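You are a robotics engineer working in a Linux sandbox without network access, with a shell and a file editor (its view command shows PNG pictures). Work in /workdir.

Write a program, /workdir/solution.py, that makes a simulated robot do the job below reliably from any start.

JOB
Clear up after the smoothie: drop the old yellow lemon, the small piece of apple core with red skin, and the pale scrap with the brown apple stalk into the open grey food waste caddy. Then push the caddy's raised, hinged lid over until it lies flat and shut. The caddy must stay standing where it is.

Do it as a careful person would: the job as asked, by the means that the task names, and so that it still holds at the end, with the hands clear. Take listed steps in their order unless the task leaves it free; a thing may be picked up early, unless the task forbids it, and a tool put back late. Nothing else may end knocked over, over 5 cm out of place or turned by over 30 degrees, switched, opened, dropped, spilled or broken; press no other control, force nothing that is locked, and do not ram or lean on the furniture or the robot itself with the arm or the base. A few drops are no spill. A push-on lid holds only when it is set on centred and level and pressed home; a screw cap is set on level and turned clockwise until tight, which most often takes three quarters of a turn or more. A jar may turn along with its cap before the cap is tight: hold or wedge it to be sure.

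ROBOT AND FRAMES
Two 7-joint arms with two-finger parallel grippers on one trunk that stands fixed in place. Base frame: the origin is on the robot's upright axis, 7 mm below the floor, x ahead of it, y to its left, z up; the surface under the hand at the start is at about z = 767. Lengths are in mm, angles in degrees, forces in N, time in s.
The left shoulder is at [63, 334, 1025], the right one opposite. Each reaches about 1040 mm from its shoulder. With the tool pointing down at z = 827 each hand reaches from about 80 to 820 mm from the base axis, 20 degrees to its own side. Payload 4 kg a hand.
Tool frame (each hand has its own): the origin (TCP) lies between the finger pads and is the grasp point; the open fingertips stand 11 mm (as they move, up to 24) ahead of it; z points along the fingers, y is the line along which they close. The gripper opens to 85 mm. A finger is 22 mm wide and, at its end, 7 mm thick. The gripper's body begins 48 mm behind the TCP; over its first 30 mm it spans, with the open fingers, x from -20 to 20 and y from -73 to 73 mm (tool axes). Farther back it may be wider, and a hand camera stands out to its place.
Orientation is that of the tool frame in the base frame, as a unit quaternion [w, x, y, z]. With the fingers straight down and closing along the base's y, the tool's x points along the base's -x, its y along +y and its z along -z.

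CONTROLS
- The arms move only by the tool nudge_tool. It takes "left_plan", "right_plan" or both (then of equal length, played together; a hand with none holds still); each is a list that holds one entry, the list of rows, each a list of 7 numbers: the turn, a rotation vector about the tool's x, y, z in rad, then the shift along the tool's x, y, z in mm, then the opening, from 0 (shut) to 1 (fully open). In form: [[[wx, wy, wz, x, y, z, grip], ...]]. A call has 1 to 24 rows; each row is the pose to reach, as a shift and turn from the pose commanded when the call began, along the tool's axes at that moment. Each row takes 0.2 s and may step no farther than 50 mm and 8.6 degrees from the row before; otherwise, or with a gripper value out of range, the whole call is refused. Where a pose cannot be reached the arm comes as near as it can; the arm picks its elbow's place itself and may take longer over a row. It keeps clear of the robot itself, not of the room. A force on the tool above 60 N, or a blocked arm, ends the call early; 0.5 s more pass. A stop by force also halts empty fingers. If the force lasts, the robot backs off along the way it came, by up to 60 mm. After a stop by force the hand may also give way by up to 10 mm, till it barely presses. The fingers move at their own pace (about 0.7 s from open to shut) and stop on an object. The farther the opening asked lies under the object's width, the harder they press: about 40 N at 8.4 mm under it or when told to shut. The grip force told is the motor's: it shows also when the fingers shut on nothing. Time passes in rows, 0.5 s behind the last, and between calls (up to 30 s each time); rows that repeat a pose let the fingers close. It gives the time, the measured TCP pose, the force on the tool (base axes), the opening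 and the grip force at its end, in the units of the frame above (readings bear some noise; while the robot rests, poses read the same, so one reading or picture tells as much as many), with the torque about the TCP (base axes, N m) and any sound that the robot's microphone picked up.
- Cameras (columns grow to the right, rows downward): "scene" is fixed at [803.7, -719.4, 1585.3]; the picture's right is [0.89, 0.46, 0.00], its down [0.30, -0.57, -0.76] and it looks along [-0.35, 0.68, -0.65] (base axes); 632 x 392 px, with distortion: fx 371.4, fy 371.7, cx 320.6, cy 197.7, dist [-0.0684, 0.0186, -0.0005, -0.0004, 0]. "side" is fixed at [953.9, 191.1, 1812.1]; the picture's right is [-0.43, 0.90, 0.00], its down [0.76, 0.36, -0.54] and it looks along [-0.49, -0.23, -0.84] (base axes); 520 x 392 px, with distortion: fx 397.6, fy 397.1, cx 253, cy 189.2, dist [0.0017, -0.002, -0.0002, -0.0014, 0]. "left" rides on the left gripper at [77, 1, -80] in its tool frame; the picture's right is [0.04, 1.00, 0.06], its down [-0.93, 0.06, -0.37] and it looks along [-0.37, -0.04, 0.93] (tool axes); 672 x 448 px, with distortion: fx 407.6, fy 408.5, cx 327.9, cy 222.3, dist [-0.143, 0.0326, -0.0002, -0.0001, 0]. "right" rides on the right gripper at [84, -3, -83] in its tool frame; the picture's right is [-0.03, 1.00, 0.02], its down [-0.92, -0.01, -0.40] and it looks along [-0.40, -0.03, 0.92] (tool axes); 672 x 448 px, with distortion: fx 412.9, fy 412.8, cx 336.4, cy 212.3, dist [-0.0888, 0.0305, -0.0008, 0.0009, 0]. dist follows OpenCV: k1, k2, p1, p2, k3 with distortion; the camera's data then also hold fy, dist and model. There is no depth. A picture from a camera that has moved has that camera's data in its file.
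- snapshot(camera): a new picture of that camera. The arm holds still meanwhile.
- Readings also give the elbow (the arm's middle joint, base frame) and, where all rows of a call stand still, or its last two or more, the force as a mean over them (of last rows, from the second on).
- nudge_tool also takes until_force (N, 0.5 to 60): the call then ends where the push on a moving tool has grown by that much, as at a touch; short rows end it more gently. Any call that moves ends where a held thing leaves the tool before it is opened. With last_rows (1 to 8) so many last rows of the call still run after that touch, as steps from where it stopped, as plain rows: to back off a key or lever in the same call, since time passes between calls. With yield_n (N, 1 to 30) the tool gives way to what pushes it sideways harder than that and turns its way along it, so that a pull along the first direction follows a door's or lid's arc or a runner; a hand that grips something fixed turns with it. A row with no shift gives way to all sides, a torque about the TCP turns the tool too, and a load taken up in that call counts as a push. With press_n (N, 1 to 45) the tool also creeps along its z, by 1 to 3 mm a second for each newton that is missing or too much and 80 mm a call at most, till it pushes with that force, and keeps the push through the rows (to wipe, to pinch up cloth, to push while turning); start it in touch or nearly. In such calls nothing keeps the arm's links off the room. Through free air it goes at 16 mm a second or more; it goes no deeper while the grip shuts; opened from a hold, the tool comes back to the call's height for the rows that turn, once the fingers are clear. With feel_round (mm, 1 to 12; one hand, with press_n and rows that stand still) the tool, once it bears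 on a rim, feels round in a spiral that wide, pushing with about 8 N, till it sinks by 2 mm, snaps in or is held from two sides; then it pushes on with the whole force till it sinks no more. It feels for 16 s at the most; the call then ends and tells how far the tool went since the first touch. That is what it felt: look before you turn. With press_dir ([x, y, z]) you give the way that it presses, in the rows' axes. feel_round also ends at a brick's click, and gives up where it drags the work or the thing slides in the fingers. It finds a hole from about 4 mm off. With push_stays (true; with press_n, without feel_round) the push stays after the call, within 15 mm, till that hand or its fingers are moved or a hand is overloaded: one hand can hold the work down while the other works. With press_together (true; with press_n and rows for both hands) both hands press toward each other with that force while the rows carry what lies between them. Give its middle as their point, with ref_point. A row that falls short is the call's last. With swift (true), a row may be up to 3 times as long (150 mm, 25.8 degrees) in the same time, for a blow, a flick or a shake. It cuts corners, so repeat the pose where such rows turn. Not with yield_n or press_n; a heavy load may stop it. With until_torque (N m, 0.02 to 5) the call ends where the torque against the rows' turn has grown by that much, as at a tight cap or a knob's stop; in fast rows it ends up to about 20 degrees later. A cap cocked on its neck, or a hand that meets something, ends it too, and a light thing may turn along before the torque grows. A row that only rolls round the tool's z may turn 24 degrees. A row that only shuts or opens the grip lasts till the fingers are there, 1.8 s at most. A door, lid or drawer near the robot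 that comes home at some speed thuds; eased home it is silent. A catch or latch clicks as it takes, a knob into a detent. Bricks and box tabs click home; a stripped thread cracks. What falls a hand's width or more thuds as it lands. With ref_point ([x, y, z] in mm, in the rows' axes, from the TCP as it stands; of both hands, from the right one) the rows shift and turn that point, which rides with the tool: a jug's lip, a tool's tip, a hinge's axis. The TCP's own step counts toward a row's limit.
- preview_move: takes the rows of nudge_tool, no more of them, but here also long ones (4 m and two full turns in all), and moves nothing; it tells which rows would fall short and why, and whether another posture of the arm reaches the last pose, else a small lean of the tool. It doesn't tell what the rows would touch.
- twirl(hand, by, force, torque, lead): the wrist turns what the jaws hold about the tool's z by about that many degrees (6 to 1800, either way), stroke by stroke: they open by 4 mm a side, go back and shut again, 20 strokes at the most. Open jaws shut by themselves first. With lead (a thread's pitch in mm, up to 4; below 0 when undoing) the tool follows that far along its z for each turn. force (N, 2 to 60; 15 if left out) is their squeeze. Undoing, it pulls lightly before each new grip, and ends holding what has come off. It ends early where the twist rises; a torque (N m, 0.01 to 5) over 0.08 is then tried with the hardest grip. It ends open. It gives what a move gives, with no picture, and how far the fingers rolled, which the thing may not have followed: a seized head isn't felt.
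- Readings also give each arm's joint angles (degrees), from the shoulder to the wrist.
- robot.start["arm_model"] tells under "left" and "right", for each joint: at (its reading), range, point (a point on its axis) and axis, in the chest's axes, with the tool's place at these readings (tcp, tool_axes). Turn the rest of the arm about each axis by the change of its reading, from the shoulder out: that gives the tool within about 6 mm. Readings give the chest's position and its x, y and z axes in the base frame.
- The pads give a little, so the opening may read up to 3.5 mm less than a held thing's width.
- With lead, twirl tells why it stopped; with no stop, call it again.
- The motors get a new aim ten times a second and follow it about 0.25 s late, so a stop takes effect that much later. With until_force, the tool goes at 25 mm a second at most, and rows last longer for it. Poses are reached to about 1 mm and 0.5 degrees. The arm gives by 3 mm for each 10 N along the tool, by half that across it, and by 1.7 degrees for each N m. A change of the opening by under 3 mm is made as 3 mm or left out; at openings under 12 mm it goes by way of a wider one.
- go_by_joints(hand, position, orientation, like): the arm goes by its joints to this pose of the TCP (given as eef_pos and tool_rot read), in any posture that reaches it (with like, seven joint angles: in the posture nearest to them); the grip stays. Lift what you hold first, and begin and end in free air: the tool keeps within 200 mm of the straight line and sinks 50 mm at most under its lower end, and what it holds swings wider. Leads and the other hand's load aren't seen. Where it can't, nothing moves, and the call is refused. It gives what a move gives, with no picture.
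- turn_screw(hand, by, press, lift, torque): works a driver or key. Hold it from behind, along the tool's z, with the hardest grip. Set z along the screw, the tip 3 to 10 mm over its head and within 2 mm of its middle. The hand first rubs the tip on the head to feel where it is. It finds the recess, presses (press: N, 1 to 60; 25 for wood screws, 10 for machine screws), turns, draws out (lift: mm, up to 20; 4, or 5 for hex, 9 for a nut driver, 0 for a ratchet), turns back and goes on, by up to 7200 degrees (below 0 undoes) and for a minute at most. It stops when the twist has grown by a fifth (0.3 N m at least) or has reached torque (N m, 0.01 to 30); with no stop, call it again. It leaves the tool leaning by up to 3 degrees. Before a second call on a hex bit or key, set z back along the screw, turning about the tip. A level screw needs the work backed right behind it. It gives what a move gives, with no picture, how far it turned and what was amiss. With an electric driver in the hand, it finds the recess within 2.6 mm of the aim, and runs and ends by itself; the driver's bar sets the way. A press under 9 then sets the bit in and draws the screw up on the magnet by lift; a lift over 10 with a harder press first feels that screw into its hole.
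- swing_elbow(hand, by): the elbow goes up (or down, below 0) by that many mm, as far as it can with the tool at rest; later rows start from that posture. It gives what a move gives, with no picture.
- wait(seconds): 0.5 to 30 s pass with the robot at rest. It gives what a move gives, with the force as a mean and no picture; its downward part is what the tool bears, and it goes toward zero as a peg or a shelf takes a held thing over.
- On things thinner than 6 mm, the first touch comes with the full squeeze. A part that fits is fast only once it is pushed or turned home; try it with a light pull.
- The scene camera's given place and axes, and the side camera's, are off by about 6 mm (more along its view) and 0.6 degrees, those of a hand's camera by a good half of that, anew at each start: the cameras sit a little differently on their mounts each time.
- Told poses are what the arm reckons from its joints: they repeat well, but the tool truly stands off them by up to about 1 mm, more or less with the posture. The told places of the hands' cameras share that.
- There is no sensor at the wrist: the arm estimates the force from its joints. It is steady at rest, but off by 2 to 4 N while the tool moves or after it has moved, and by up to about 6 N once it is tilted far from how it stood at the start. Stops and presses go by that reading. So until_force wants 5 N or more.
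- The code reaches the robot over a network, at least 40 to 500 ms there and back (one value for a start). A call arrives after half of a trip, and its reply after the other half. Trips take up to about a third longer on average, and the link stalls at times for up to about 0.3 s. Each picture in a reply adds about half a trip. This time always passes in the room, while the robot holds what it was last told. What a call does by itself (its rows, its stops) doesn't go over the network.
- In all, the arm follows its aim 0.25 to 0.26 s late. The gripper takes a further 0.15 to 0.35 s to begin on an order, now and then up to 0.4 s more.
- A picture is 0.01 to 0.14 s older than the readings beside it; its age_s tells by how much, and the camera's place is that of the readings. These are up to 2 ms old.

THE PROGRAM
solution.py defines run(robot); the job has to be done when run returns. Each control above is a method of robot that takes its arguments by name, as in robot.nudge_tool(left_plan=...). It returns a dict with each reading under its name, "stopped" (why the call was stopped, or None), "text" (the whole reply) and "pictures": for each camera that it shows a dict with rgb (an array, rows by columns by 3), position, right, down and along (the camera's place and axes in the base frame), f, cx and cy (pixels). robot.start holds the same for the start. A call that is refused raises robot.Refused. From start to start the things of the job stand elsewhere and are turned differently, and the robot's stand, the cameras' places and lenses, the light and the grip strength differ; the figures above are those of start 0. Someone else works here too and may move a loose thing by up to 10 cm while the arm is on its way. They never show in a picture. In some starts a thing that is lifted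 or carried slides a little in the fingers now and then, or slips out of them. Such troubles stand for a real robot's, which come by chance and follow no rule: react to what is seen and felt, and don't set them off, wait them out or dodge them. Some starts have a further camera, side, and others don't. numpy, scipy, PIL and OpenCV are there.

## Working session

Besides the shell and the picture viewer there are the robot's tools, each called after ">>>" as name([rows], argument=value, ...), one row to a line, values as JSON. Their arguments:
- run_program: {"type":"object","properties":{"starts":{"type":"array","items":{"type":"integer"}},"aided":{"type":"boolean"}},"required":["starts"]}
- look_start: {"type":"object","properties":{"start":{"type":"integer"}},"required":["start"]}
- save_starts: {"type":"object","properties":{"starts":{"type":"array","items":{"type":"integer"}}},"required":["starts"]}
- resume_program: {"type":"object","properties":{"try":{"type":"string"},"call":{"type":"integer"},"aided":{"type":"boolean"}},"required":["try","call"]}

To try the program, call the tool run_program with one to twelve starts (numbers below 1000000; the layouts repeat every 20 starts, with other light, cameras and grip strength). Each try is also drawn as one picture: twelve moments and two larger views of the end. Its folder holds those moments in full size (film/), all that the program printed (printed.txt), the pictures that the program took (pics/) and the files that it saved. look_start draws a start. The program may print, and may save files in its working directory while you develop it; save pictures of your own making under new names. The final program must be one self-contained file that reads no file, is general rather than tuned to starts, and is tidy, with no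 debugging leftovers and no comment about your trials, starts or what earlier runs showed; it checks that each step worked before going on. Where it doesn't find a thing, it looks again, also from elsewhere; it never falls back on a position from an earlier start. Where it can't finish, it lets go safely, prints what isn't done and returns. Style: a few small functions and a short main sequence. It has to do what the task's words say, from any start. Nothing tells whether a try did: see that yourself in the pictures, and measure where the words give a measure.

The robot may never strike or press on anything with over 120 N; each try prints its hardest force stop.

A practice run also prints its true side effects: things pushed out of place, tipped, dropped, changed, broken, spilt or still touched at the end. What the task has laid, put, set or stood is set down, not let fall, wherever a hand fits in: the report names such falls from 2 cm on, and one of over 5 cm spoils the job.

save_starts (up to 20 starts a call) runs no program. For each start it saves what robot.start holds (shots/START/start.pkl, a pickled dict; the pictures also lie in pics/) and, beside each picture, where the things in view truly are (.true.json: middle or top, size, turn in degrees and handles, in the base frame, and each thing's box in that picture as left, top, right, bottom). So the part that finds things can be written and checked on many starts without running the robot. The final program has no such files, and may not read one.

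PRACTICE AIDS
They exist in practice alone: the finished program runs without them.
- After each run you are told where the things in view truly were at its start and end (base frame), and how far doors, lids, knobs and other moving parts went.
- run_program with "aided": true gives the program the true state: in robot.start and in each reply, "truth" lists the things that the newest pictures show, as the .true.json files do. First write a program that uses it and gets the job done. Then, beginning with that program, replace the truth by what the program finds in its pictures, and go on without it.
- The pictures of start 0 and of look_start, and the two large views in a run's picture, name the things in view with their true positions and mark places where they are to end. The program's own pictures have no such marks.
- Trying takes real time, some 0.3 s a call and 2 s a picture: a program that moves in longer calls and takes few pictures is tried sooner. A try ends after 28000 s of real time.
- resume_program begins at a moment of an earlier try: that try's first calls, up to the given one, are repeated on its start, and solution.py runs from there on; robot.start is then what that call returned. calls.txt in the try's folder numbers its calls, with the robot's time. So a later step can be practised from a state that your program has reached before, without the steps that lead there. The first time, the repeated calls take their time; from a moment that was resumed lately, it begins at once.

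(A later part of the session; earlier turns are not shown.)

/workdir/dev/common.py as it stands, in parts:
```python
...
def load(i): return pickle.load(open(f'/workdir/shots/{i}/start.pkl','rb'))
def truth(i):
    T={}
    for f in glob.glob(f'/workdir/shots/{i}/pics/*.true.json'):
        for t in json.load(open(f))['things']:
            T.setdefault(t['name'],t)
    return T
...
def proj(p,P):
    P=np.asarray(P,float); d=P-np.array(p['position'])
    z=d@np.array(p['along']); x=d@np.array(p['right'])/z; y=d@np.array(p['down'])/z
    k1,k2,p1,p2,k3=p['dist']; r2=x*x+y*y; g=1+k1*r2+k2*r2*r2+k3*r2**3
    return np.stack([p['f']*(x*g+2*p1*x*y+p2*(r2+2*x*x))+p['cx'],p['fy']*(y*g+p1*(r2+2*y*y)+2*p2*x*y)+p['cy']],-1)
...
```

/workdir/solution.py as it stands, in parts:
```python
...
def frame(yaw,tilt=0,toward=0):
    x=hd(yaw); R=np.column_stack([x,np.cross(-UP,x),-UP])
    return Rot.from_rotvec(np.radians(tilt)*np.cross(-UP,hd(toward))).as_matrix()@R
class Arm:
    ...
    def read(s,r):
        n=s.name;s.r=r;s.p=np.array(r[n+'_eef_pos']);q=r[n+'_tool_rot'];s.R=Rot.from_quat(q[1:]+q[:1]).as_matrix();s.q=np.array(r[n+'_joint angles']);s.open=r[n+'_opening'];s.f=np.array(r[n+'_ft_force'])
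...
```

>>> run_program(starts=[50,51,52,53,54,55,56,57,58,59], aided=true)

```text
start 50: the program ran to its end; ended at 48 s after 20 calls; force stops 0; side effects: none; picture: runs/008_start50/film.png
truly, at the start (base frame, mm): apple core scrap middle [874.0, 143.0, 779.0], turned -76.0 degrees; caddy top [777.0, -239.0, 770.0], turned -6.0 degrees; apple stalk scrap middle [726.0, 166.0, 777.0], turned -46.0 degrees; lemon middle [353.0, 270.0, 793.0], turned -132.0 degrees; food waste caddy lid middle [787.0, -142.0, 1067.0], turned to 85.0 degrees (shut 0.0, open 108.0); apple piece middle [619.0, 359.0, 942.0], turned 59.0 degrees; tall blender cup middle [599.0, 372.0, 885.0], turned 173.0 degrees
truly, at the end (base frame, mm): apple core scrap middle [874.0, 143.0, 779.0], turned -76.0 degrees; caddy top [777.0, -239.0, 770.0], turned -6.0 degrees; apple stalk scrap middle [726.0, 166.0, 777.0], turned -46.0 degrees; lemon middle [353.0, 270.0, 793.0], turned -132.0 degrees; food waste caddy lid middle [787.0, -142.0, 1067.0], turned to 85.0 degrees (shut 0.0, open 108.0)
truly, parts that move: food waste caddy lid turns from 0 (shut) to 108 (open) degrees: 85 at the start, 85 to 85 on the way, 85 at the end

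start 51: the program ran to its end; ended at 38 s after 18 calls; force stops 0; side effects: none; picture: runs/008_start51/film.png
truly, at the start (base frame, mm): apple core scrap middle [828.0, 112.0, 775.0], turned -3.0 degrees; caddy top [536.0, -109.0, 766.0], turned -99.0 degrees; apple stalk scrap middle [806.0, 222.0, 773.0], turned 74.0 degrees; lemon middle [651.0, 127.0, 788.0], turned -99.0 degrees; food waste caddy lid middle [632.0, -124.0, 1062.0], turned to 85.0 degrees (shut 0.0, open 108.0)
truly, at the end (base frame, mm): apple core scrap middle [828.0, 112.0, 775.0], turned -3.0 degrees; apple stalk scrap middle [806.0, 222.0, 773.0], turned 74.0 degrees; lemon middle [651.0, 127.0, 788.0], turned -99.0 degrees; food waste caddy lid middle [632.0, -124.0, 1062.0], turned to 85.0 degrees (shut 0.0, open 108.0)
truly, parts that move: food waste caddy lid turns from 0 (shut) to 108 (open) degrees: 85 at the start, 85 to 85 on the way, 85 at the end; food waste caddy handle turns from -94 (shut) to 94 (open) degrees: -94 at the start, -94 to -94 on the way, -94 at the end

start 52: the program ran to its end; ended at 51 s after 19 calls; force stops 0; side effects: none; picture: runs/008_start52/film.png
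truly, at the start (base frame, mm): apple core scrap middle [701.0, 65.0, 782.0], turned -159.0 degrees; apple stalk scrap middle [609.0, 58.0, 780.0], turned -4.0 degrees; lemon middle [516.0, -2.0, 797.0], turned 41.0 degrees; food waste caddy lid middle [618.0, -452.0, 1066.0], turned to 85.0 degrees (shut 0.0, open 108.0); apple piece middle [565.0, 265.0, 939.0], turned -86.0 degrees; apple piece middle [564.0, 280.0, 916.0], turned -88.0 degrees; apple piece middle [572.0, 244.0, 934.0], turned 129.0 degrees; apple piece middle [588.0, 292.0, 942.0], turned -91.0 degrees; raspberry middle [586.0, 243.0, 938.0], turned 175.0 degrees; raspberry middle [579.0, 263.0, 921.0], turned 40.0 degrees; raspberry middle [592.0, 261.0, 931.0], turned -83.0 degrees; apple piece middle [605.0, 253.0, 945.0], turned 55.0 degrees; apple piece middle [608.0, 271.0, 938.0], turned -91.0 degrees; tall blender cup middle [587.0, 268.0, 888.0], turned 168.0 degrees; apple piece middle [582.0, 461.0, 783.0], turned -58.0 degrees; apple piece middle [621.0, 445.0, 783.0], turned 32.0 degrees
truly, at the end (base frame, mm): apple core scrap middle [701.0, 65.0, 782.0], turned -159.0 degrees; apple stalk scrap middle [609.0, 58.0, 780.0], turned -4.0 degrees; lemon middle [516.0, -2.0, 797.0], turned 41.0 degrees; food waste caddy lid middle [618.0, -452.0, 1066.0], turned to 85.0 degrees (shut 0.0, open 108.0)
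truly, parts that move: food waste caddy lid turns from 0 (shut) to 108 (open) degrees: 85 at the start, 85 to 85 on the way, 85 at the end; food waste caddy handle turns from -94 (shut) to 94 (open) degrees: -94 at the start, -94 to -94 on the way, -94 at the end

start 53: the program ran to its end; ended at 47 s after 20 calls; force stops 0; side effects: none; picture: runs/008_start53/film.png
truly, at the start (base frame, mm): apple core scrap middle [826.0, 308.0, 775.0], turned 5.0 degrees; apple stalk scrap middle [777.0, 210.0, 773.0], turned -44.0 degrees; lemon middle [389.0, 195.0, 790.0], turned -35.0 degrees; food waste caddy lid middle [505.0, -187.0, 1069.0], turned to 85.0 degrees (shut 0.0, open 108.0); apple piece middle [500.0, 442.0, 928.0], turned 129.0 degrees; apple piece middle [494.0, 463.0, 932.0], turned -87.0 degrees; raspberry middle [515.0, 440.0, 931.0], turned 175.0 degrees; apple piece middle [534.0, 450.0, 938.0], turned 54.0 degrees; food waste caddy handle middle [504.0, -187.0, 927.0], turned to -94.0 degrees (shut -94.0, open 94.0); tall blender cup middle [516.0, 465.0, 882.0], turned 168.0 degrees; food waste caddy middle [596.0, -146.0, 863.0], turned 114.0 degrees; glass mug middle [665.0, -402.0, 818.0], turned -91.0 degrees
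truly, at the end (base frame, mm): apple core scrap middle [826.0, 308.0, 775.0], turned 5.0 degrees; apple stalk scrap middle [777.0, 210.0, 773.0], turned -44.0 degrees; lemon middle [389.0, 195.0, 790.0], turned -35.0 degrees; food waste caddy lid middle [505.0, -187.0, 1069.0], turned to 85.0 degrees (shut 0.0, open 108.0)
truly, parts that move: food waste caddy lid turns from 0 (shut) to 108 (open) degrees: 85 at the start, 85 to 85 on the way, 85 at the end; food waste caddy handle turns from -94 (shut) to 94 (open) degrees: -94 at the start, -94 to -94 on the way, -94 at the end

start 54: the program ran to its end; ended at 38 s after 18 calls; force stops 0; side effects: none; picture: runs/008_start54/film.png
truly, at the start (base frame, mm): apple core scrap middle [807.0, 204.0, 766.0], turned -126.0 degrees; apple stalk scrap middle [900.0, 24.0, 764.0], turned 83.0 degrees; lemon middle [629.0, 50.0, 783.0], turned -90.0 degrees; food waste caddy lid middle [670.0, -166.0, 1037.0], turned to 85.0 degrees (shut 0.0, open 108.0)
truly, at the end (base frame, mm): apple core scrap middle [807.0, 204.0, 766.0], turned -126.0 degrees; apple stalk scrap middle [900.0, 24.0, 764.0], turned 83.0 degrees; lemon middle [629.0, 50.0, 783.0], turned -90.0 degrees; food waste caddy lid middle [670.0, -166.0, 1037.0], turned to 85.0 degrees (shut 0.0, open 108.0)
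truly, parts that move: food waste caddy lid turns from 0 (shut) to 108 (open) degrees: 85 at the start, 85 to 85 on the way, 85 at the end; food waste caddy handle turns from -94 (shut) to 94 (open) degrees: -94 at the start, -94 to -94 on the way, -94 at the end

start 55: the program ran to its end; ended at 45 s after 18 calls; force stops 0; side effects: none; picture: runs/008_start55/film.png
truly, at the start (base frame, mm): apple core scrap middle [744.0, 355.0, 780.0], turned 56.0 degrees; caddy top [544.0, -212.0, 770.0], turned 38.0 degrees; apple stalk scrap middle [802.0, 214.0, 777.0], turned 27.0 degrees; lemon middle [442.0, 407.0, 794.0], turned -45.0 degrees; food waste caddy lid middle [490.0, -143.0, 1037.0], turned to 85.0 degrees (shut 0.0, open 108.0); food waste caddy handle middle [489.0, -142.0, 912.0], turned to -94.0 degrees (shut -94.0, open 94.0); food waste caddy middle [544.0, -212.0, 855.0], turned 38.0 degrees
truly, at the end (base frame, mm): apple core scrap middle [744.0, 355.0, 780.0], turned 56.0 degrees; caddy top [544.0, -212.0, 770.0], turned 38.0 degrees; apple stalk scrap middle [802.0, 214.0, 777.0], turned 27.0 degrees; lemon middle [442.0, 407.0, 794.0], turned -45.0 degrees; food waste caddy lid middle [490.0, -143.0, 1037.0], turned to 85.0 degrees (shut 0.0, open 108.0)
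truly, parts that move: food waste caddy lid turns from 0 (shut) to 108 (open) degrees: 85 at the start, 85 to 85 on the way, 85 at the end; food waste caddy handle turns from -94 (shut) to 94 (open) degrees: -94 at the start, -94 to -94 on the way, -94 at the end

start 56: the program ran to its end; ended at 46 s after 19 calls; force stops 0; side effects: none; picture: runs/008_start56/film.png
truly, at the start (base frame, mm): apple core scrap middle [864.0, -133.0, 775.0], turned -133.0 degrees; apple stalk scrap middle [856.0, 66.0, 773.0], turned 41.0 degrees; lemon middle [523.0, -17.0, 788.0], turned 172.0 degrees; food waste caddy lid middle [369.0, -347.0, 1053.0], turned to 85.0 degrees (shut 0.0, open 108.0); food waste caddy handle middle [368.0, -347.0, 918.0], turned to -94.0 degrees (shut -94.0, open 94.0); apple piece middle [684.0, 155.0, 932.0], turned -89.0 degrees; apple piece middle [690.0, 134.0, 927.0], turned 127.0 degrees; raspberry middle [705.0, 131.0, 931.0], turned 172.0 degrees; apple piece middle [724.0, 141.0, 938.0], turned 52.0 degrees
truly, at the end (base frame, mm): apple core scrap middle [864.0, -133.0, 775.0], turned -133.0 degrees; caddy top [460.0, -321.0, 765.0], turned 106.0 degrees; apple stalk scrap middle [856.0, 66.0, 773.0], turned 41.0 degrees; lemon middle [523.0, -17.0, 788.0], turned 172.0 degrees; food waste caddy lid middle [369.0, -347.0, 1053.0], turned to 85.0 degrees (shut 0.0, open 108.0)
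truly, parts that move: food waste caddy lid turns from 0 (shut) to 108 (open) degrees: 85 at the start, 85 to 85 on the way, 85 at the end; food waste caddy handle turns from -94 (shut) to 94 (open) degrees: -94 at the start, -94 to -94 on the way, -94 at the end

start 57: the program ran to its end; ended at 42 s after 18 calls; force stops 0; side effects: none; picture: runs/008_start57/film.png
truly, at the start (base frame, mm): apple core scrap middle [885.0, 88.0, 775.0], turned -26.0 degrees; caddy top [501.0, -448.0, 765.0], turned -58.0 degrees; apple stalk scrap middle [868.0, 25.0, 773.0], turned 84.0 degrees; lemon middle [432.0, 105.0, 791.0], turned -169.0 degrees; food waste caddy lid middle [576.0, -401.0, 1034.0], turned to 85.0 degrees (shut 0.0, open 108.0); food waste caddy handle middle [577.0, -401.0, 908.0], turned to -94.0 degrees (shut -94.0, open 94.0); apple piece middle [618.0, 194.0, 927.0], turned 127.0 degrees; raspberry middle [632.0, 192.0, 931.0], turned 173.0 degrees
truly, at the end (base frame, mm): apple core scrap middle [885.0, 88.0, 775.0], turned -26.0 degrees; caddy top [501.0, -448.0, 765.0], turned -58.0 degrees; apple stalk scrap middle [868.0, 25.0, 773.0], turned 84.0 degrees; lemon middle [432.0, 105.0, 791.0], turned -169.0 degrees; food waste caddy lid middle [576.0, -401.0, 1034.0], turned to 85.0 degrees (shut 0.0, open 108.0)
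truly, parts that move: food waste caddy lid turns from 0 (shut) to 108 (open) degrees: 85 at the start, 85 to 85 on the way, 85 at the end; food waste caddy handle turns from -94 (shut) to 94 (open) degrees: -94 at the start, -94 to -94 on the way, -94 at the end

start 58: the program ran to its end; ended at 45 s after 18 calls; force stops 0; side effects: none; picture: runs/008_start58/film.png
truly, at the start (base frame, mm): apple core scrap middle [946.0, 130.0, 775.0], turned 94.0 degrees; caddy top [742.0, -283.0, 765.0], turned -70.0 degrees; apple stalk scrap middle [842.0, 193.0, 773.0], turned -128.0 degrees; lemon middle [462.0, 223.0, 790.0], turned -169.0 degrees; food waste caddy lid middle [827.0, -252.0, 1040.0], turned to 85.0 degrees (shut 0.0, open 108.0)
truly, at the end (base frame, mm): apple core scrap middle [946.0, 130.0, 775.0], turned 94.0 degrees; caddy top [742.0, -283.0, 765.0], turned -70.0 degrees; apple stalk scrap middle [842.0, 193.0, 773.0], turned -128.0 degrees; lemon middle [462.0, 223.0, 790.0], turned -169.0 degrees; food waste caddy lid middle [827.0, -252.0, 1040.0], turned to 85.0 degrees (shut 0.0, open 108.0)
truly, parts that move: food waste caddy lid turns from 0 (shut) to 108 (open) degrees: 85 at the start, 85 to 85 on the way, 85 at the end

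start 59: the program ran to its end; ended at 41 s after 18 calls; force stops 0; side effects: none; picture: runs/008_start59/film.png
truly, at the start (base frame, mm): apple core scrap middle [693.0, 169.0, 763.0], turned -26.0 degrees; caddy top [620.0, -235.0, 754.0], turned -65.0 degrees; apple stalk scrap middle [848.0, 191.0, 762.0], turned -102.0 degrees; lemon middle [401.0, 368.0, 777.0], turned 107.0 degrees; food waste caddy lid middle [702.0, -197.0, 1030.0], turned to 85.0 degrees (shut 0.0, open 108.0)
truly, at the end (base frame, mm): apple core scrap middle [693.0, 169.0, 763.0], turned -26.0 degrees; caddy top [620.0, -235.0, 754.0], turned -65.0 degrees; apple stalk scrap middle [848.0, 191.0, 762.0], turned -102.0 degrees; lemon middle [401.0, 368.0, 777.0], turned 107.0 degrees; food waste caddy lid middle [702.0, -197.0, 1030.0], turned to 85.0 degrees (shut 0.0, open 108.0)
truly, parts that move: food waste caddy lid turns from 0 (shut) to 108 (open) degrees: 85 at the start, 85 to 85 on the way, 85 at the end
```

```bash
cd /workdir/dev; ls ../runs/00[78]_*/views.pkl | wc -l; cat >> common.py <<'E'
def views(i):
    f=glob.glob(f'/workdir/runs/00[78]_start{i}/views.pkl')[0]; return pickle.load(open(f,'rb'))
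def gt(i):
    """true layout: caddy x,y,back heading(rad),scale,table z"""
    T=truth(i%20); T2=truth(i%20+20); T2.update(T); T3=views(i%20+40)[1]; T3.update(T2); T=T3
    z0=T['lemon']['foot_top_z'][0]; lid=T['food waste caddy lid']; ax=np.array(lid['axis']); back=np.array([ax[1],-ax[0]]); back/=np.linalg.norm(back)
    s=(lid['pivot'][2]-z0)/188.5; c=np.array(lid['pivot'][:2])-94.3*s*back
    return np.array([*c,np.arctan2(back[1],back[0]),s,z0]),T
E
python3 -c "
from common import *
np.set_printoptions(suppress=True,precision=2,linewidth=200)
G={}
for i in range(20):
    g,T=gt(i); G[i]=(g,T); print(i,g,T.get('caddy',{}).get('top'),T.get('food waste caddy',{}).get('size'),T.get('tall blender cup',{}).get('centre'))
pickle.dump(G,open('gt.pkl','wb'))
print({n:t.get('size') for i in G for n,t in G[i][1].items()})
V,T=views(44); V2,_=views(46)
ims=[cv2.resize(v[k]['rgb'],(420,280),interpolation=cv2.INTER_AREA) for v in (V,V2) for k in ['R1','R2','R3','R4','L1','L2','L3','L4']]
cv2.imwrite('a.png',np.vstack([np.hstack(ims[i:i+4]) for i in range(0,16,4)])[:,:,::-1])
"
```

```text
20
0 [ 477.04 -249.29   -0.21    1.    767.  ] [477.0, -249.0, 771.0] [215.0, 189.0, 187.0] None
1 [ 614.7  -243.34   -0.54    0.93  757.  ] [614.0, -244.0, 760.0] None None
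2 [ 565.7  -210.35   -1.79    1.05  756.  ] [565.0, -210.0, 760.0] None None
3 [ 517.79 -237.31    0.24    1.03  751.  ] [517.0, -237.0, 755.0] None None
4 [ 561.27 -173.25    2.56    0.99  767.  ] [562.0, -173.0, 771.0] None None
5 [440.84   3.83  -0.09   1.05 757.  ] [440.0, 4.0, 761.0] [225.0, 198.0, 195.0] None
6 [ 626.22 -340.34    1.25    1.06  751.  ] [626.0, -340.0, 755.0] None None
7 [ 557.03 -381.82    3.12    0.97  759.  ] [557.0, -382.0, 763.0] None None
8 [ 556.88 -342.48    2.14    0.94  764.  ] [557.0, -342.0, 768.0] None None
9 [ 605.21 -216.88   -2.74    0.98  753.  ] [606.0, -217.0, 757.0] None None
10 [ 776.9  -238.94    1.46    1.07  765.  ] [777.0, -239.0, 770.0] None [599.0, 372.0, 885.0]
11 [ 535.08 -109.01   -0.15    1.06  761.  ] [536.0, -109.0, 766.0] None None
12 [ 634.76 -356.38   -1.74    1.05  768.  ] [634.0, -357.0, 772.0] None [587.0, 268.0, 888.0]
13 [ 595.59 -146.28   -2.72    1.08  762.  ] [596.0, -146.0, 766.0] [232.0, 204.0, 202.0] [516.0, 465.0, 882.0]
14 [ 620.14 -243.11    1.      1.    753.  ] [620.0, -243.0, 757.0] None None
15 [ 543.59 -211.84    2.24    0.95  766.  ] [544.0, -212.0, 770.0] [205.0, 180.0, 179.0] None
16 [ 460.17 -320.83   -2.86    1.03  761.  ] [460.0, -321.0, 765.0] [220.0, 194.0, 192.0] None
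17 [ 501.16 -447.91    0.56    0.96  761.  ] [501.0, -448.0, 765.0] None [633.0, 217.0, 882.0]
18 [ 742.27 -283.29    0.36    0.98  761.  ] [742.0, -283.0, 765.0] None None
19 [ 620.04 -236.11    0.45    0.99  750.  ] [620.0, -235.0, 754.0] None None
{'apple core scrap': [26.0, 32.0, 12.0], 'caddy': [157.0, 131.0], 'apple stalk scrap': [18.0, 50.0, 10.0], 'lemon': [80.0, 55.0, 54.0], 'food waste caddy lid': None, 'food waste caddy handle': None, 'food waste caddy': [220.0, 194.0, 192.0], 'apple piece': [34.0, 19.0, 18.0], 'raspberry': [20.0, 20.0, 20.0], 'tall blender cup': [98.0, 100.0, 240.0], 'white saucer': [140.0, 136.0, 17.0], 'glass mug': [114.0, 77.0, 112.0]}
```

View /workdir/dev/a.png

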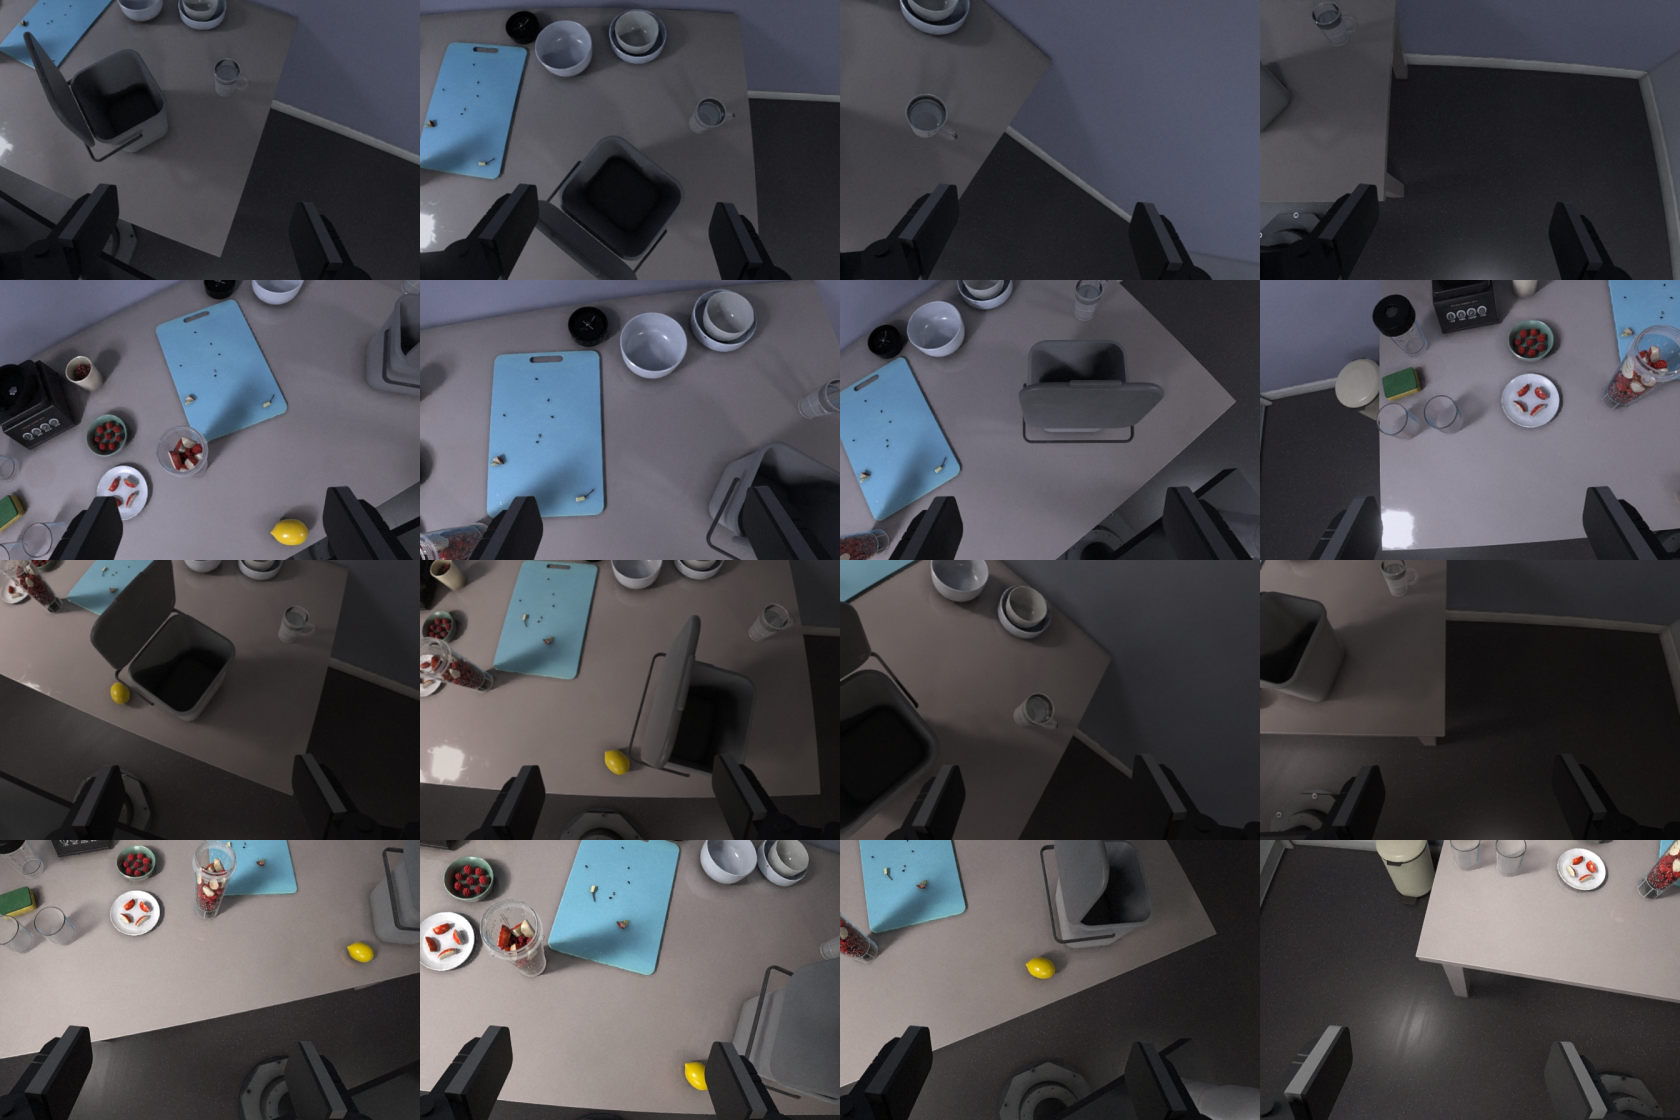

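```bash
cd /workdir/dev; cat > shape.py <<'E'
from common import *
G=pickle.load(open('gt.pkl','rb'))
u=np.arange(-150,150,.6); A,B=np.meshgrid(u,u); a=np.radians(85)
# local: x=back, y=side, z=up
def lid(off): r=A+100; return np.stack([94.3-r*np.cos(a)+off*np.sin(a),B,188.5+r*np.sin(a)+off*np.cos(a)],-1)
planes={'rim':np.stack([A,B,A*0+187],-1),'lid in':lid(-1),'lid out':lid(8),'handle':np.stack([A,B,159-A*.07],-1),'base':np.stack([A,B,A*0+2],-1),'side':np.stack([A*1.5,A*0+107,200-B*1.5],-1)}
acc={k:0 for k in planes}
for i in range(20):
    g=G[i][0]; V,_=views(i+40); R=Rot.from_euler('z',g[2]).as_matrix()
    for n in ['R1','R2','L3','0right']:
        p=V[n]; im=np.log(cv2.GaussianBlur(p['rgb'].astype(np.float32).mean(2),(0,0),.7)+8)
        m=np.minimum(np.hypot(*np.gradient(im)),.04)
        for k,P in planes.items():
            uv=proj(p,P*g[3]@R.T+[g[0],g[1],g[4]]).astype(np.float32); acc[k]=acc[k]+cv2.remap(m,uv[...,0],uv[...,1],cv2.INTER_LINEAR)
ims=[]
for k,m in acc.items():
    im=cv2.cvtColor(cv2.normalize(m,None,0,255,cv2.NORM_MINMAX).astype(np.uint8),cv2.COLOR_GRAY2BGR)
    for t in range(-140,141,20):
        for s in range(-140,141,20): cv2.circle(im,(int((t+150)/.6),int((s+150)/.6)),1,(0,0,255) if t%100 and s%100 else (0,255,0),-1)
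    cv2.putText(im,k,(5,15),0,.5,(0,255,255)); ims.append(im)
cv2.imwrite('a.png',np.vstack([np.hstack(ims[:3]),np.hstack(ims[3:])]))
E
python3 shape.py
```

```text
(no output)
```

View /workdir/dev/a.png

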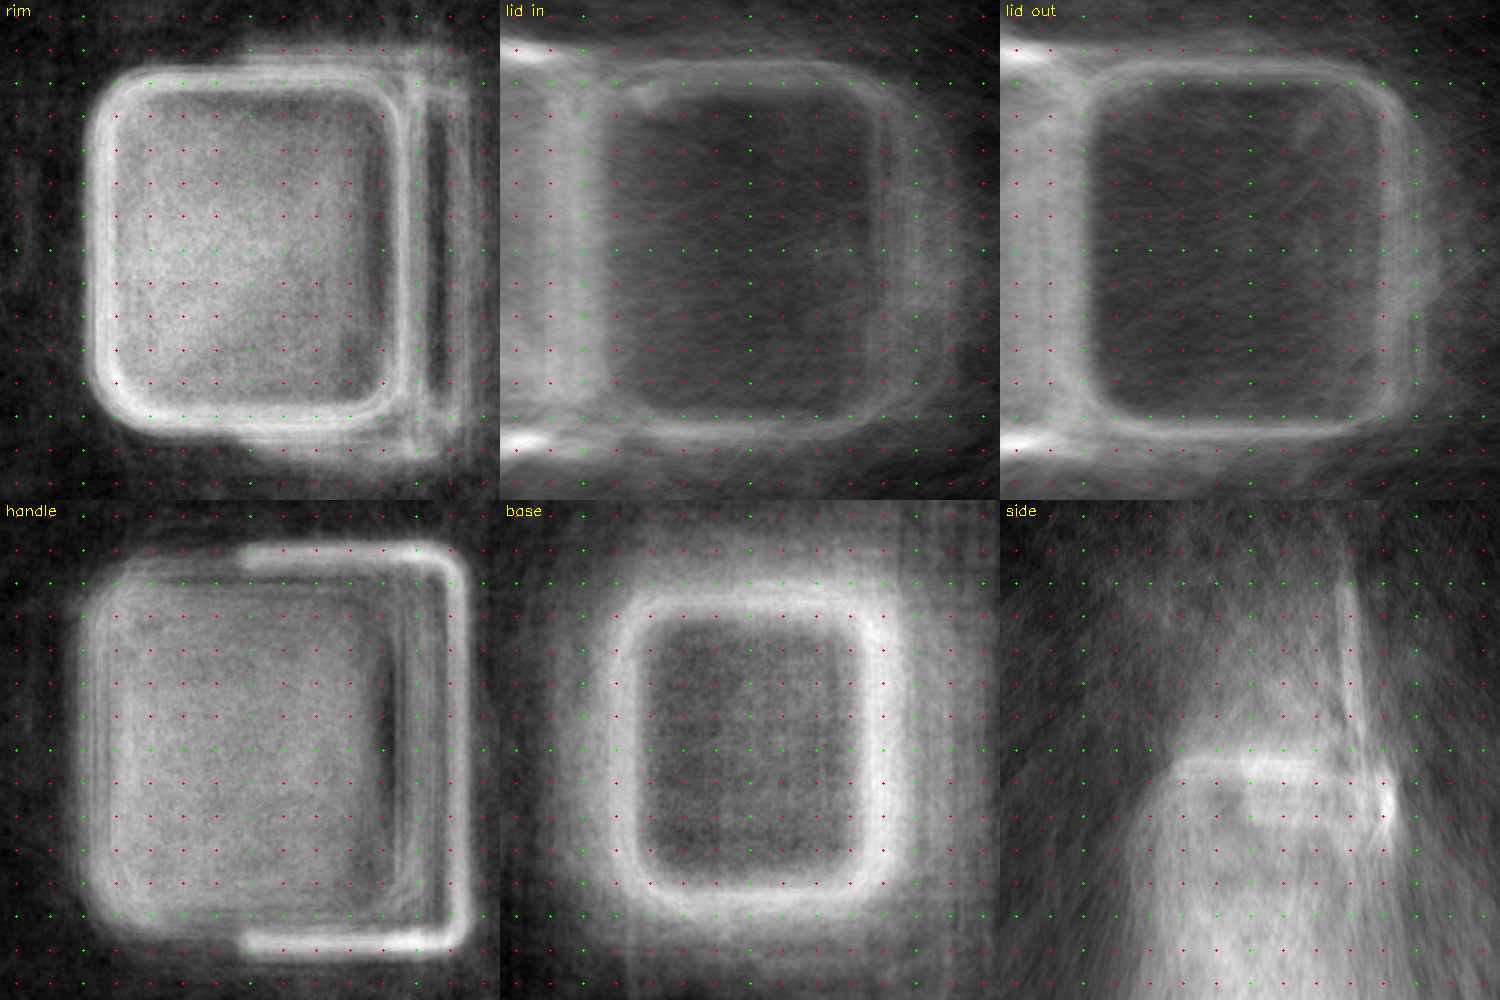

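```bash
cd /workdir/dev
cat > p1_base.py <<'E'
"""Drop the lemon and the two apple scraps into the food waste caddy, then push its lid shut.

Lengths are in mm and angles in radians, in the robot's base frame.
"""
from dataclasses import dataclass, field, replace
from functools import cached_property
from itertools import product

import cv2
import numpy as np
from scipy.spatial.transform import Rotation

DEG = np.pi / 180
UP = np.array([0.0, 0.0, 1.0])
LEMON, CORE, STALK = "lemon", "apple core scrap", "apple stalk scrap"
BOARD_THICKNESS = 7.0
CUP_RADIUS, CUP_HEIGHT = 52.0, 242.0


class Trouble(Exception):
    """A step could not be planned or did not work."""


# ---------------------------------------------------------------- geometry

def norm(v):
    return np.linalg.norm(v, axis=-1)


def unit(v):
    return v / np.maximum(norm(v), 1e-9)[..., None]


def xyz(x, y, z):
    return np.stack(np.broadcast_arrays(x, y, z), -1).astype(float)


def heading(angle):
    return xyz(np.cos(angle), np.sin(angle), 0.0)


def bearing(v):
    return np.arctan2(v[..., 1], v[..., 0])


def turn(axis, angle):
    """Rotation matrices about the x, y or z axis (0, 1, 2), for an array of angles."""
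    i, j = (axis + 1) % 3, (axis + 2) % 3
    m = np.zeros(np.shape(angle) + (3, 3))
    m[..., axis, axis] = 1
    m[..., i, i] = m[..., j, j] = np.cos(angle)
    m[..., j, i] = np.sin(angle)
    m[..., i, j] = -m[..., j, i]
    return m


def tool_axes(yaw, tilt, toward):
    """Tool pointing down, its camera on the side `yaw`, then its tip tilted toward a bearing."""
    return turn(2, toward) @ turn(1, -tilt) @ turn(2, yaw - toward) * [1, -1, -1]


def combinations(*values):
    """One flat array for each list of values, which together run through all combinations."""
    return [a.ravel() for a in np.meshgrid(*values, indexing="ij")]


def corner_distance(a, b):
    """Signed distance to the region where two perpendicular signed distances are negative."""
    return np.hypot(np.maximum(a, 0), np.maximum(b, 0)) + np.minimum(np.maximum(a, b), 0)


def rounded_distance(x, y, half_x, half_y, radius):
    return corner_distance(abs(x) - half_x + radius, abs(y) - half_y + radius) - radius


def rounded_outline(half_x, half_y, radius, count):
    """Evenly spread short strokes along a rounded rectangle: x and y, each count by 2."""
    quarter = np.arange(4).repeat(8)
    angle = (quarter + np.tile(np.linspace(0, 1, 8), 4)) * np.pi / 2
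    centres = np.sign(heading((quarter + 0.5) * np.pi / 2)) * [half_x - radius, half_y - radius, 0]
    line = np.resize(centres + radius * heading(angle), (33, 3))
    along = np.r_[0, np.cumsum(norm(np.diff(line, axis=0)))]
    at = np.arange(count)[:, None] * along[-1] / count + [0, 1]
    return np.interp(at, along, line[:, 0]), np.interp(at, along, line[:, 1])


@dataclass
class Caddy:
    """The caddy's pose and size. In its own frame x points to the hinge and z up from its foot."""
    foot: np.ndarray
    yaw: float
    scale: float
    lid: float = 85 * DEG

    HALF_X, HALF_Y, HEIGHT, LID_LENGTH = 94.5, 107.5, 187.0, 190.0

    def to_base(self, local):
        return self.foot + self.scale * np.asarray(local) @ turn(2, self.yaw).T

    def to_local(self, points):
        return (points - self.foot) @ turn(2, self.yaw) / self.scale

    @property
    def mouth(self):
        return self.to_base([0, 0, self.HEIGHT])

    @classmethod
    def on_lid(cls, angle, along, across, off):
        """The local point that lies `along` the lid from the hinge and `off` it on the outside."""
        cos, sin = np.cos(angle), np.sin(angle)
        return xyz(cls.HALF_X - along * cos + off * sin, across, cls.HEIGHT + 1.5 + along * sin + off * cos)

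    @classmethod
    def lid_strokes(cls, angle):
        x, y = rounded_outline(95, 109, 36, 40)
        return cls.on_lid(angle, x + 95, y, 6)[x[:, 0] > -70]

    def strokes(self):
        """Short local strokes along the edges that show in pictures: rim, handle and lid."""
        outer = xyz(*rounded_outline(self.HALF_X, self.HALF_Y, 35, 32), self.HEIGHT - 2)
        inner = xyz(*rounded_outline(self.HALF_X - 9, self.HALF_Y - 9, 27, 32), self.HEIGHT)
        x, y = np.concatenate([rounded_outline(123 + side, 117 + side, 12, 32) for side in (-3.5, 3.5)], 1)
        handle = xyz(x, y, 159 - 0.07 * x)[x[:, 0] > 0]
        return np.concatenate([outer, inner, handle, self.lid_strokes(self.lid)])

    def body_distance(self, points):
        x, y, z = np.moveaxis(self.to_local(points), -1, 0)
        taper = 0.1 * (self.HEIGHT - np.clip(z, 0, self.HEIGHT))
        wall = rounded_distance(x, y, self.HALF_X - 5 - taper, self.HALF_Y - 5 - taper, 30)
        bail = np.hypot(rounded_distance(x, y, 123, 117, 12), np.minimum(x, 0))
        return self.scale * np.minimum(corner_distance(abs(wall) - 5, z - self.HEIGHT),
                                       np.hypot(bail, z - 155) - 9)

    def lid_distance(self, points):
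        x, y, z = np.moveaxis(self.to_local(points) - self.on_lid(0, 0, 0, 0), -1, 0)
        cos, sin = np.cos(self.lid), np.sin(self.lid)
        along, off = z * sin - x * cos, x * sin + z * cos
        outline = np.minimum(rounded_distance(along - 95, y, 96, 110, 35),
                             rounded_distance(along - 190, y, 11, 32, 3))
        return self.scale * corner_distance(outline, abs(off - 5) - 7)

    def distance(self, points):
        return np.minimum(self.body_distance(points), self.lid_distance(points))

    def holds(self, point):
        x, y, _ = self.to_local(point)
        return abs(x) < self.HALF_X and abs(y) < self.HALF_Y


def cup_distance(cup_foot, points):
    """Signed distance to the tall blender cup, which narrows toward its foot."""
    x, y, z = np.moveaxis(points - cup_foot, -1, 0)
    radius = CUP_RADIUS * np.clip(0.7 + 0.4 * z / CUP_HEIGHT, 0, 1)
    return corner_distance(np.hypot(x, y) - radius, z - CUP_HEIGHT)


E
cat > p2_see.py <<'E'
# ---------------------------------------------------------------- pictures

def blur(image, sigma):
    return cv2.GaussianBlur(image.astype(np.float32), (0, 0), sigma)


def edge_field(image):
    """Edge strength (0 to 1) times the cosine and sine of twice the edge's direction."""
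    d_row, d_col = np.gradient(image)
    square = d_row ** 2 + d_col ** 2
    return np.dstack([d_row ** 2 - d_col ** 2, -2 * d_row * d_col]) / (square + 0.02 ** 2)[..., None]


def doubled(direction):
    d = unit(direction)
    return np.stack([d[..., 0] ** 2 - d[..., 1] ** 2, 2 * d[..., 0] * d[..., 1]], -1)


def level_grid(z, pitch, centre=(680, 0), half=(520, 780)):
    """A level raster of points, x along its columns and y along its rows."""
    x, y = (np.arange(c - h, c + h, pitch) for c, h in zip(centre, half))
    return xyz(x[None, :], y[:, None], z)


class View:
    """One picture with its camera's data."""

    def __init__(self, camera, picture):
        self.camera = camera
        self.on_hand = camera in ("left", "right")
        self.rgb = blur(np.asarray(picture["rgb"]), 0.8)
        self.position = np.asarray(picture["position"], float)
        self.axes = np.array([picture[k] for k in ("right", "down", "along")], float)
        self.focal = np.array([picture["f"], picture.get("fy", picture["f"])])
        self.centre = np.array([picture["cx"], picture["cy"]])
        self.dist = picture.get("dist", np.zeros(5))

    def project(self, points):
        x, y, z = np.moveaxis((points - self.position) @ self.axes.T, -1, 0)
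        x, y = x / np.maximum(z, 1), y / np.maximum(z, 1)
        k1, k2, p1, p2, k3 = self.dist
        r2 = np.minimum(x * x + y * y, 2)
        gain = 1 + r2 * (k1 + r2 * (k2 + r2 * k3)) + 2 * np.clip(p1 * y + p2 * x, -0.02, 0.02)
        return np.stack([x * gain + p2 * r2, y * gain + p1 * r2], -1) * self.focal + self.centre

    def sample(self, image, points):
        """The values of an image of this view at a raster of points; zero outside the picture."""
        return cv2.remap(image.astype(np.float32), self.project(points).astype(np.float32), None, cv2.INTER_LINEAR)

    def shows(self, points):
        pixels = self.project(points)
        return np.all((pixels > 1) & (pixels < np.array(self.rgb.shape[1::-1]) - 2), -1)

    @cached_property
    def lightness(self):
        return np.log(self.rgb.mean(2) + 8)

    @cached_property
    def warmth(self):
        return np.log((self.rgb[..., 0] + 6) / (self.rgb[..., 2] + 6))

    @cached_property
    def redness(self):
        return np.log((self.rgb[..., 0] + 6) / (self.rgb[..., 1] + 6))

    @cached_property
    def blue(self):
        return (self.redness < -0.17) & (self.warmth < -0.17)

    @cached_property
    def edges(self):
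        """The edge field, blurred from coarse to fine."""
        sharp = edge_field(self.lightness)
        return [blur(sharp, sigma) * sigma for sigma in ((6, 3, 1.5) if self.on_hand else (5, 3, 3))]


# ---------------------------------------------------------------- finding the table, the cup and the caddy

def find_table(views):
    """The table's height, from the level at which the blue board's outline agrees between views."""
    def agreement(z):
        grid = level_grid(z, 3)
        slopes = np.array([np.gradient(blur(v.sample(v.blue, grid), 1.5)) * (blur(v.shows(grid), 3) > 0.99)[None]
                           for v in views])
        return (slopes.sum(0) ** 2).sum() / max((slopes ** 2).sum(), 1e-6)

    coarse = max(np.arange(710, 830, 8), key=agreement)
    fine = max(coarse + np.arange(-6, 7, 1.5), key=agreement)
    if agreement(fine) < 1.2:
        raise Trouble("the board is not seen from two places")
    return fine - BOARD_THICKNESS


def find_cup(views, table):
    """The foot of the blender cup: the upright line that all views see filled with red fruit."""
    votes = 0
    for view, height in product(views, range(50, 171, 20)):
        grid = level_grid(table + height, 4)
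        votes = votes + view.sample(view.redness > 0.4, grid) * (1.0 if view.on_hand else 0.4)
    x, y, _ = grid.reshape(-1, 3)[blur(votes, 4).argmax()]
    return xyz(x, y, table)


def in_sight(view, points, distance):
    """Which points are not hidden from the view by the solid with this distance function."""
    towards = unit(view.position - points)[..., None, :]
    return distance(points[..., None, :] + towards * np.arange(20, 460, 5)[:, None]).min(-1) > 0


def edge_match(view, strokes, level):
    """How well each stroke (any by count by 2 by 3) lies along an edge of the picture."""
    pixels = view.project(strokes).astype(np.float32)
    found = cv2.remap(view.edges[level], np.ascontiguousarray(pixels[..., 0, :]), None, cv2.INTER_LINEAR)
    return (found * doubled(pixels[..., 1, :] - pixels[..., 0, :])).sum(-1) * (1.0 if view.on_hand else 0.4)


def refine_caddy(views, caddy, level, rounds=5, resize=True):
    """Shift, turn and scale the caddy onto the pictures' edges; gives the score and the caddy."""
    strokes = caddy.strokes()
    seen = [strokes[in_sight(v, caddy.to_base(strokes[:, 0]), caddy.distance)] for v in views]
    best = np.r_[caddy.foot, caddy.yaw, caddy.scale]
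    spread = np.array([9, 9, 0, 4 * DEG, 0.025 * resize]) / 2 ** level
    random = np.random.default_rng(level)
    for _ in range(rounds):
        tries = best + spread * random.normal(size=(70, 5))
        tries[:, 4] = np.clip(tries[:, 4], 0.85, 1.15)
        shape = (turn(2, -tries[:, 3]) * tries[:, 4, None, None])[:, None]
        score = sum(edge_match(v, s @ shape + tries[:, None, None, :3], level).sum(1) for v, s in zip(views, seen))
        best = tries[np.argsort(score)[-5:]].mean(0)
        spread = spread * 0.75
    return score.max(), replace(caddy, foot=best[:3], yaw=best[3], scale=best[4])


def rim_candidates(views, table, count=5):
    """Caddies at the places where the views agree on a rounded rectangle at the rim's height."""
    found = []
    for scale in (0.93, 1.0, 1.07):
        grid = level_grid(table + scale * Caddy.HEIGHT, 4)
        edges = blur(sum(edge_field(v.sample(v.lightness, grid) / 2) * (blur(v.shows(grid), 1) > 0.99)[..., None]
                         for v in views), 1.5)
        rim = xyz(*rounded_outline(Caddy.HALF_X - 5, Caddy.HALF_Y - 5, 31, 80), 0) * scale / 4
        for yaw in np.arange(0, 180, 6) * DEG:
            strokes = (rim @ turn(2, -yaw))[..., :2]
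            column, row = np.round(strokes[:, 0] + 40).astype(int).T
            kernel = np.zeros((81, 81, 2), np.float32)
            kernel[row, column] = doubled(strokes[:, 1] - strokes[:, 0])
            score = sum(cv2.filter2D(edges[..., i], -1, kernel[..., i]) for i in range(2))
            peaks = (score == cv2.dilate(score, np.ones((15, 15)))) & (score > 0.6 * score.max())
            found += [(s, Caddy(xyz(x, y, table), yaw, scale)) for s, (x, y, _) in zip(score[peaks], grid[peaks])]
    kept = []
    for _, caddy in sorted(found, key=lambda f: -f[0]):
        if len(kept) < count and all(norm(caddy.foot - k.foot) > 25 for k in kept):
            kept.append(caddy)
    return [replace(c, yaw=c.yaw + k * np.pi / 2) for c in kept for k in range(4)]


def fit_caddy(views, guesses, resize=True):
    """The best of several guesses, each refined from coarse to fine, with its score."""
    for level, keep in enumerate((4, 2, 1)):
        fits = sorted((refine_caddy(views, g, level, 3 + 2 * level, resize) for g in guesses), key=lambda f: -f[0])
        guesses = [caddy for _, caddy in fits[:keep]]
    return fits[0]


E
cat > t_caddy.py <<'E'
import time,sys
from common import *
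exec(open('p1_base.py').read()+open('p2_see.py').read())
np.set_printoptions(suppress=True,precision=1,linewidth=200)
G=pickle.load(open('gt.pkl','rb'))
for i in range(int(sys.argv[1]),20,2):
    g,T=G[i]; V,_=views(i+40); t=time.time()
    cam=lambda n:{'R':'right','L':'left'}.get(n[0],n.strip('0'))
    vs=[View(cam(n),V[n]) for n in ['0left','0right','R1','R2','L1','L2','scene']]
    z=find_table([v for v in vs if v.on_hand]); t1=time.time(); cup=find_cup(vs,z)
    C=rim_candidates(vs,z); t2=time.time(); rank=[k for k,c in enumerate(C[::4]) if norm(c.foot[:2]-g[:2])<25]
    s,c=fit_caddy(vs,C); t3=time.time()
    s2,_=fit_caddy(vs,[k for k in C if norm(k.foot-c.foot)>60 or np.cos(k.yaw-c.yaw)<.8])
    print(i,'z %.1f'%(z-g[4]),'cup',cup[:2]-T.get('tall blender cup',{'centre':[0,0]})['centre'][:2],rank,'caddy',c.foot[:2]-g[:2],'yaw %.1f s %.3f rim %.1f score %.0f / %.0f'%(((c.yaw-g[2])/DEG+180)%360-180,c.scale-g[3],c.mouth[2]-g[4]-187*g[3],s,s2),'t %.1f %.1f %.1f'%(t1-t,t2-t1,t3-t2),flush=True)
E
export OMP_NUM_THREADS=1 OPENBLAS_NUM_THREADS=1; (python3 t_caddy.py 0 & python3 t_caddy.py 1; wait) | sort -n
```

```text
0 z -3.0 cup [568. 320.] [0] caddy [2.3 0.6] yaw 0.3 s -0.017 rim -6.3 score 342 / 199 t 2.3 1.1 1.1
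1 z -1.5 cup [612. 448.] [0, 2] caddy [ 1.8 -4. ] yaw -0.6 s -0.012 rim -3.7 score 320 / 194 t 2.3 1.1 1.1
2 z -2.0 cup [668. 424.] [0] caddy [-0.   1.3] yaw -1.3 s -0.002 rim -2.4 score 347 / 215 t 2.0 1.0 1.0
3 z 3.0 cup [588. 392.] [0, 1] caddy [0.7 1.2] yaw -1.0 s -0.003 rim 2.4 score 376 / 217 t 2.0 1.1 1.0
4 z 5.0 cup [536. 468.] [0] caddy [-1.9  7.3] yaw 1.3 s -0.009 rim 3.3 score 321 / 179 t 2.0 1.0 1.0
5 z -6.0 cup [660. 400.] [0, 4] caddy [ 2.1 -1.6] yaw 0.2 s 0.005 rim -5.1 score 342 / 187 t 2.0 1.0 1.0
6 z -5.0 cup [792. 264.] [0, 3, 4] caddy [1.3 1.4] yaw -0.2 s -0.002 rim -5.4 score 335 / 186 t 2.0 1.1 1.0
7 z -6.5 cup [716. 208.] [0, 3] caddy [-0.3 -6.1] yaw -0.9 s 0.012 rim -4.3 score 259 / 152 t 2.0 1.0 1.0
8 z -2.0 cup [696. 224.] [1] caddy [-1.4  2.6] yaw 0.8 s -0.007 rim -3.3 score 289 / 156 t 2.0 1.1 1.0
9 z 9.0 cup [716. 408.] [0, 1] caddy [-3.1  1.4] yaw 1.0 s -0.024 rim 4.5 score 295 / 200 t 2.1 1.1 1.1
10 z -1.0 cup [17.  4.] [0] caddy [2.5 2.8] yaw -0.5 s -0.001 rim -1.3 score 256 / 177 t 2.0 1.1 1.1
11 z 3.0 cup [708. 332.] [0] caddy [4.1 0.8] yaw -1.6 s -0.019 rim -0.6 score 441 / 230 t 2.1 1.1 1.1
12 z -4.0 cup [141. 160.] [0, 4] caddy [ 5.6 -1.3] yaw 0.7 s -0.002 rim -4.3 score 285 / 177 t 2.1 1.0 1.1
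13 z 5.0 cup [ 0. 11.] [0] caddy [-3.2  0.2] yaw 0.3 s 0.002 rim 5.3 score 296 / 162 t 2.1 1.0 1.0
14 z -3.5 cup [744. 332.] [0] caddy [ 2.4 -1.2] yaw 0.3 s -0.000 rim -3.5 score 298 / 180 t 2.1 1.1 1.1
15 z -0.5 cup [640. 452.] [0] caddy [-0.1  0.6] yaw 0.3 s -0.023 rim -4.8 score 355 / 208 t 2.3 1.1 1.1
16 z -3.5 cup [708. 164.] [0, 1] caddy [ 0.7 -0.8] yaw -0.3 s -0.006 rim -4.7 score 242 / 136 t 2.1 1.1 1.1
17 z 1.0 cup [-1. 15.] [0, 1] caddy [6.1 4.5] yaw 0.0 s -0.032 rim -5.0 score 284 / 174 t 2.0 1.0 1.0
18 z 4.5 cup [656. 308.] [0] caddy [3.9 4. ] yaw -0.4 s -0.009 rim 2.7 score 254 / 169 t 2.1 1.1 1.1
19 z -10.0 cup [608. 392.] [0] caddy [3.8 0.6] yaw -0.9 s 0.009 rim -8.3 score 341 / 202 t 2.0 1.1 1.1
```

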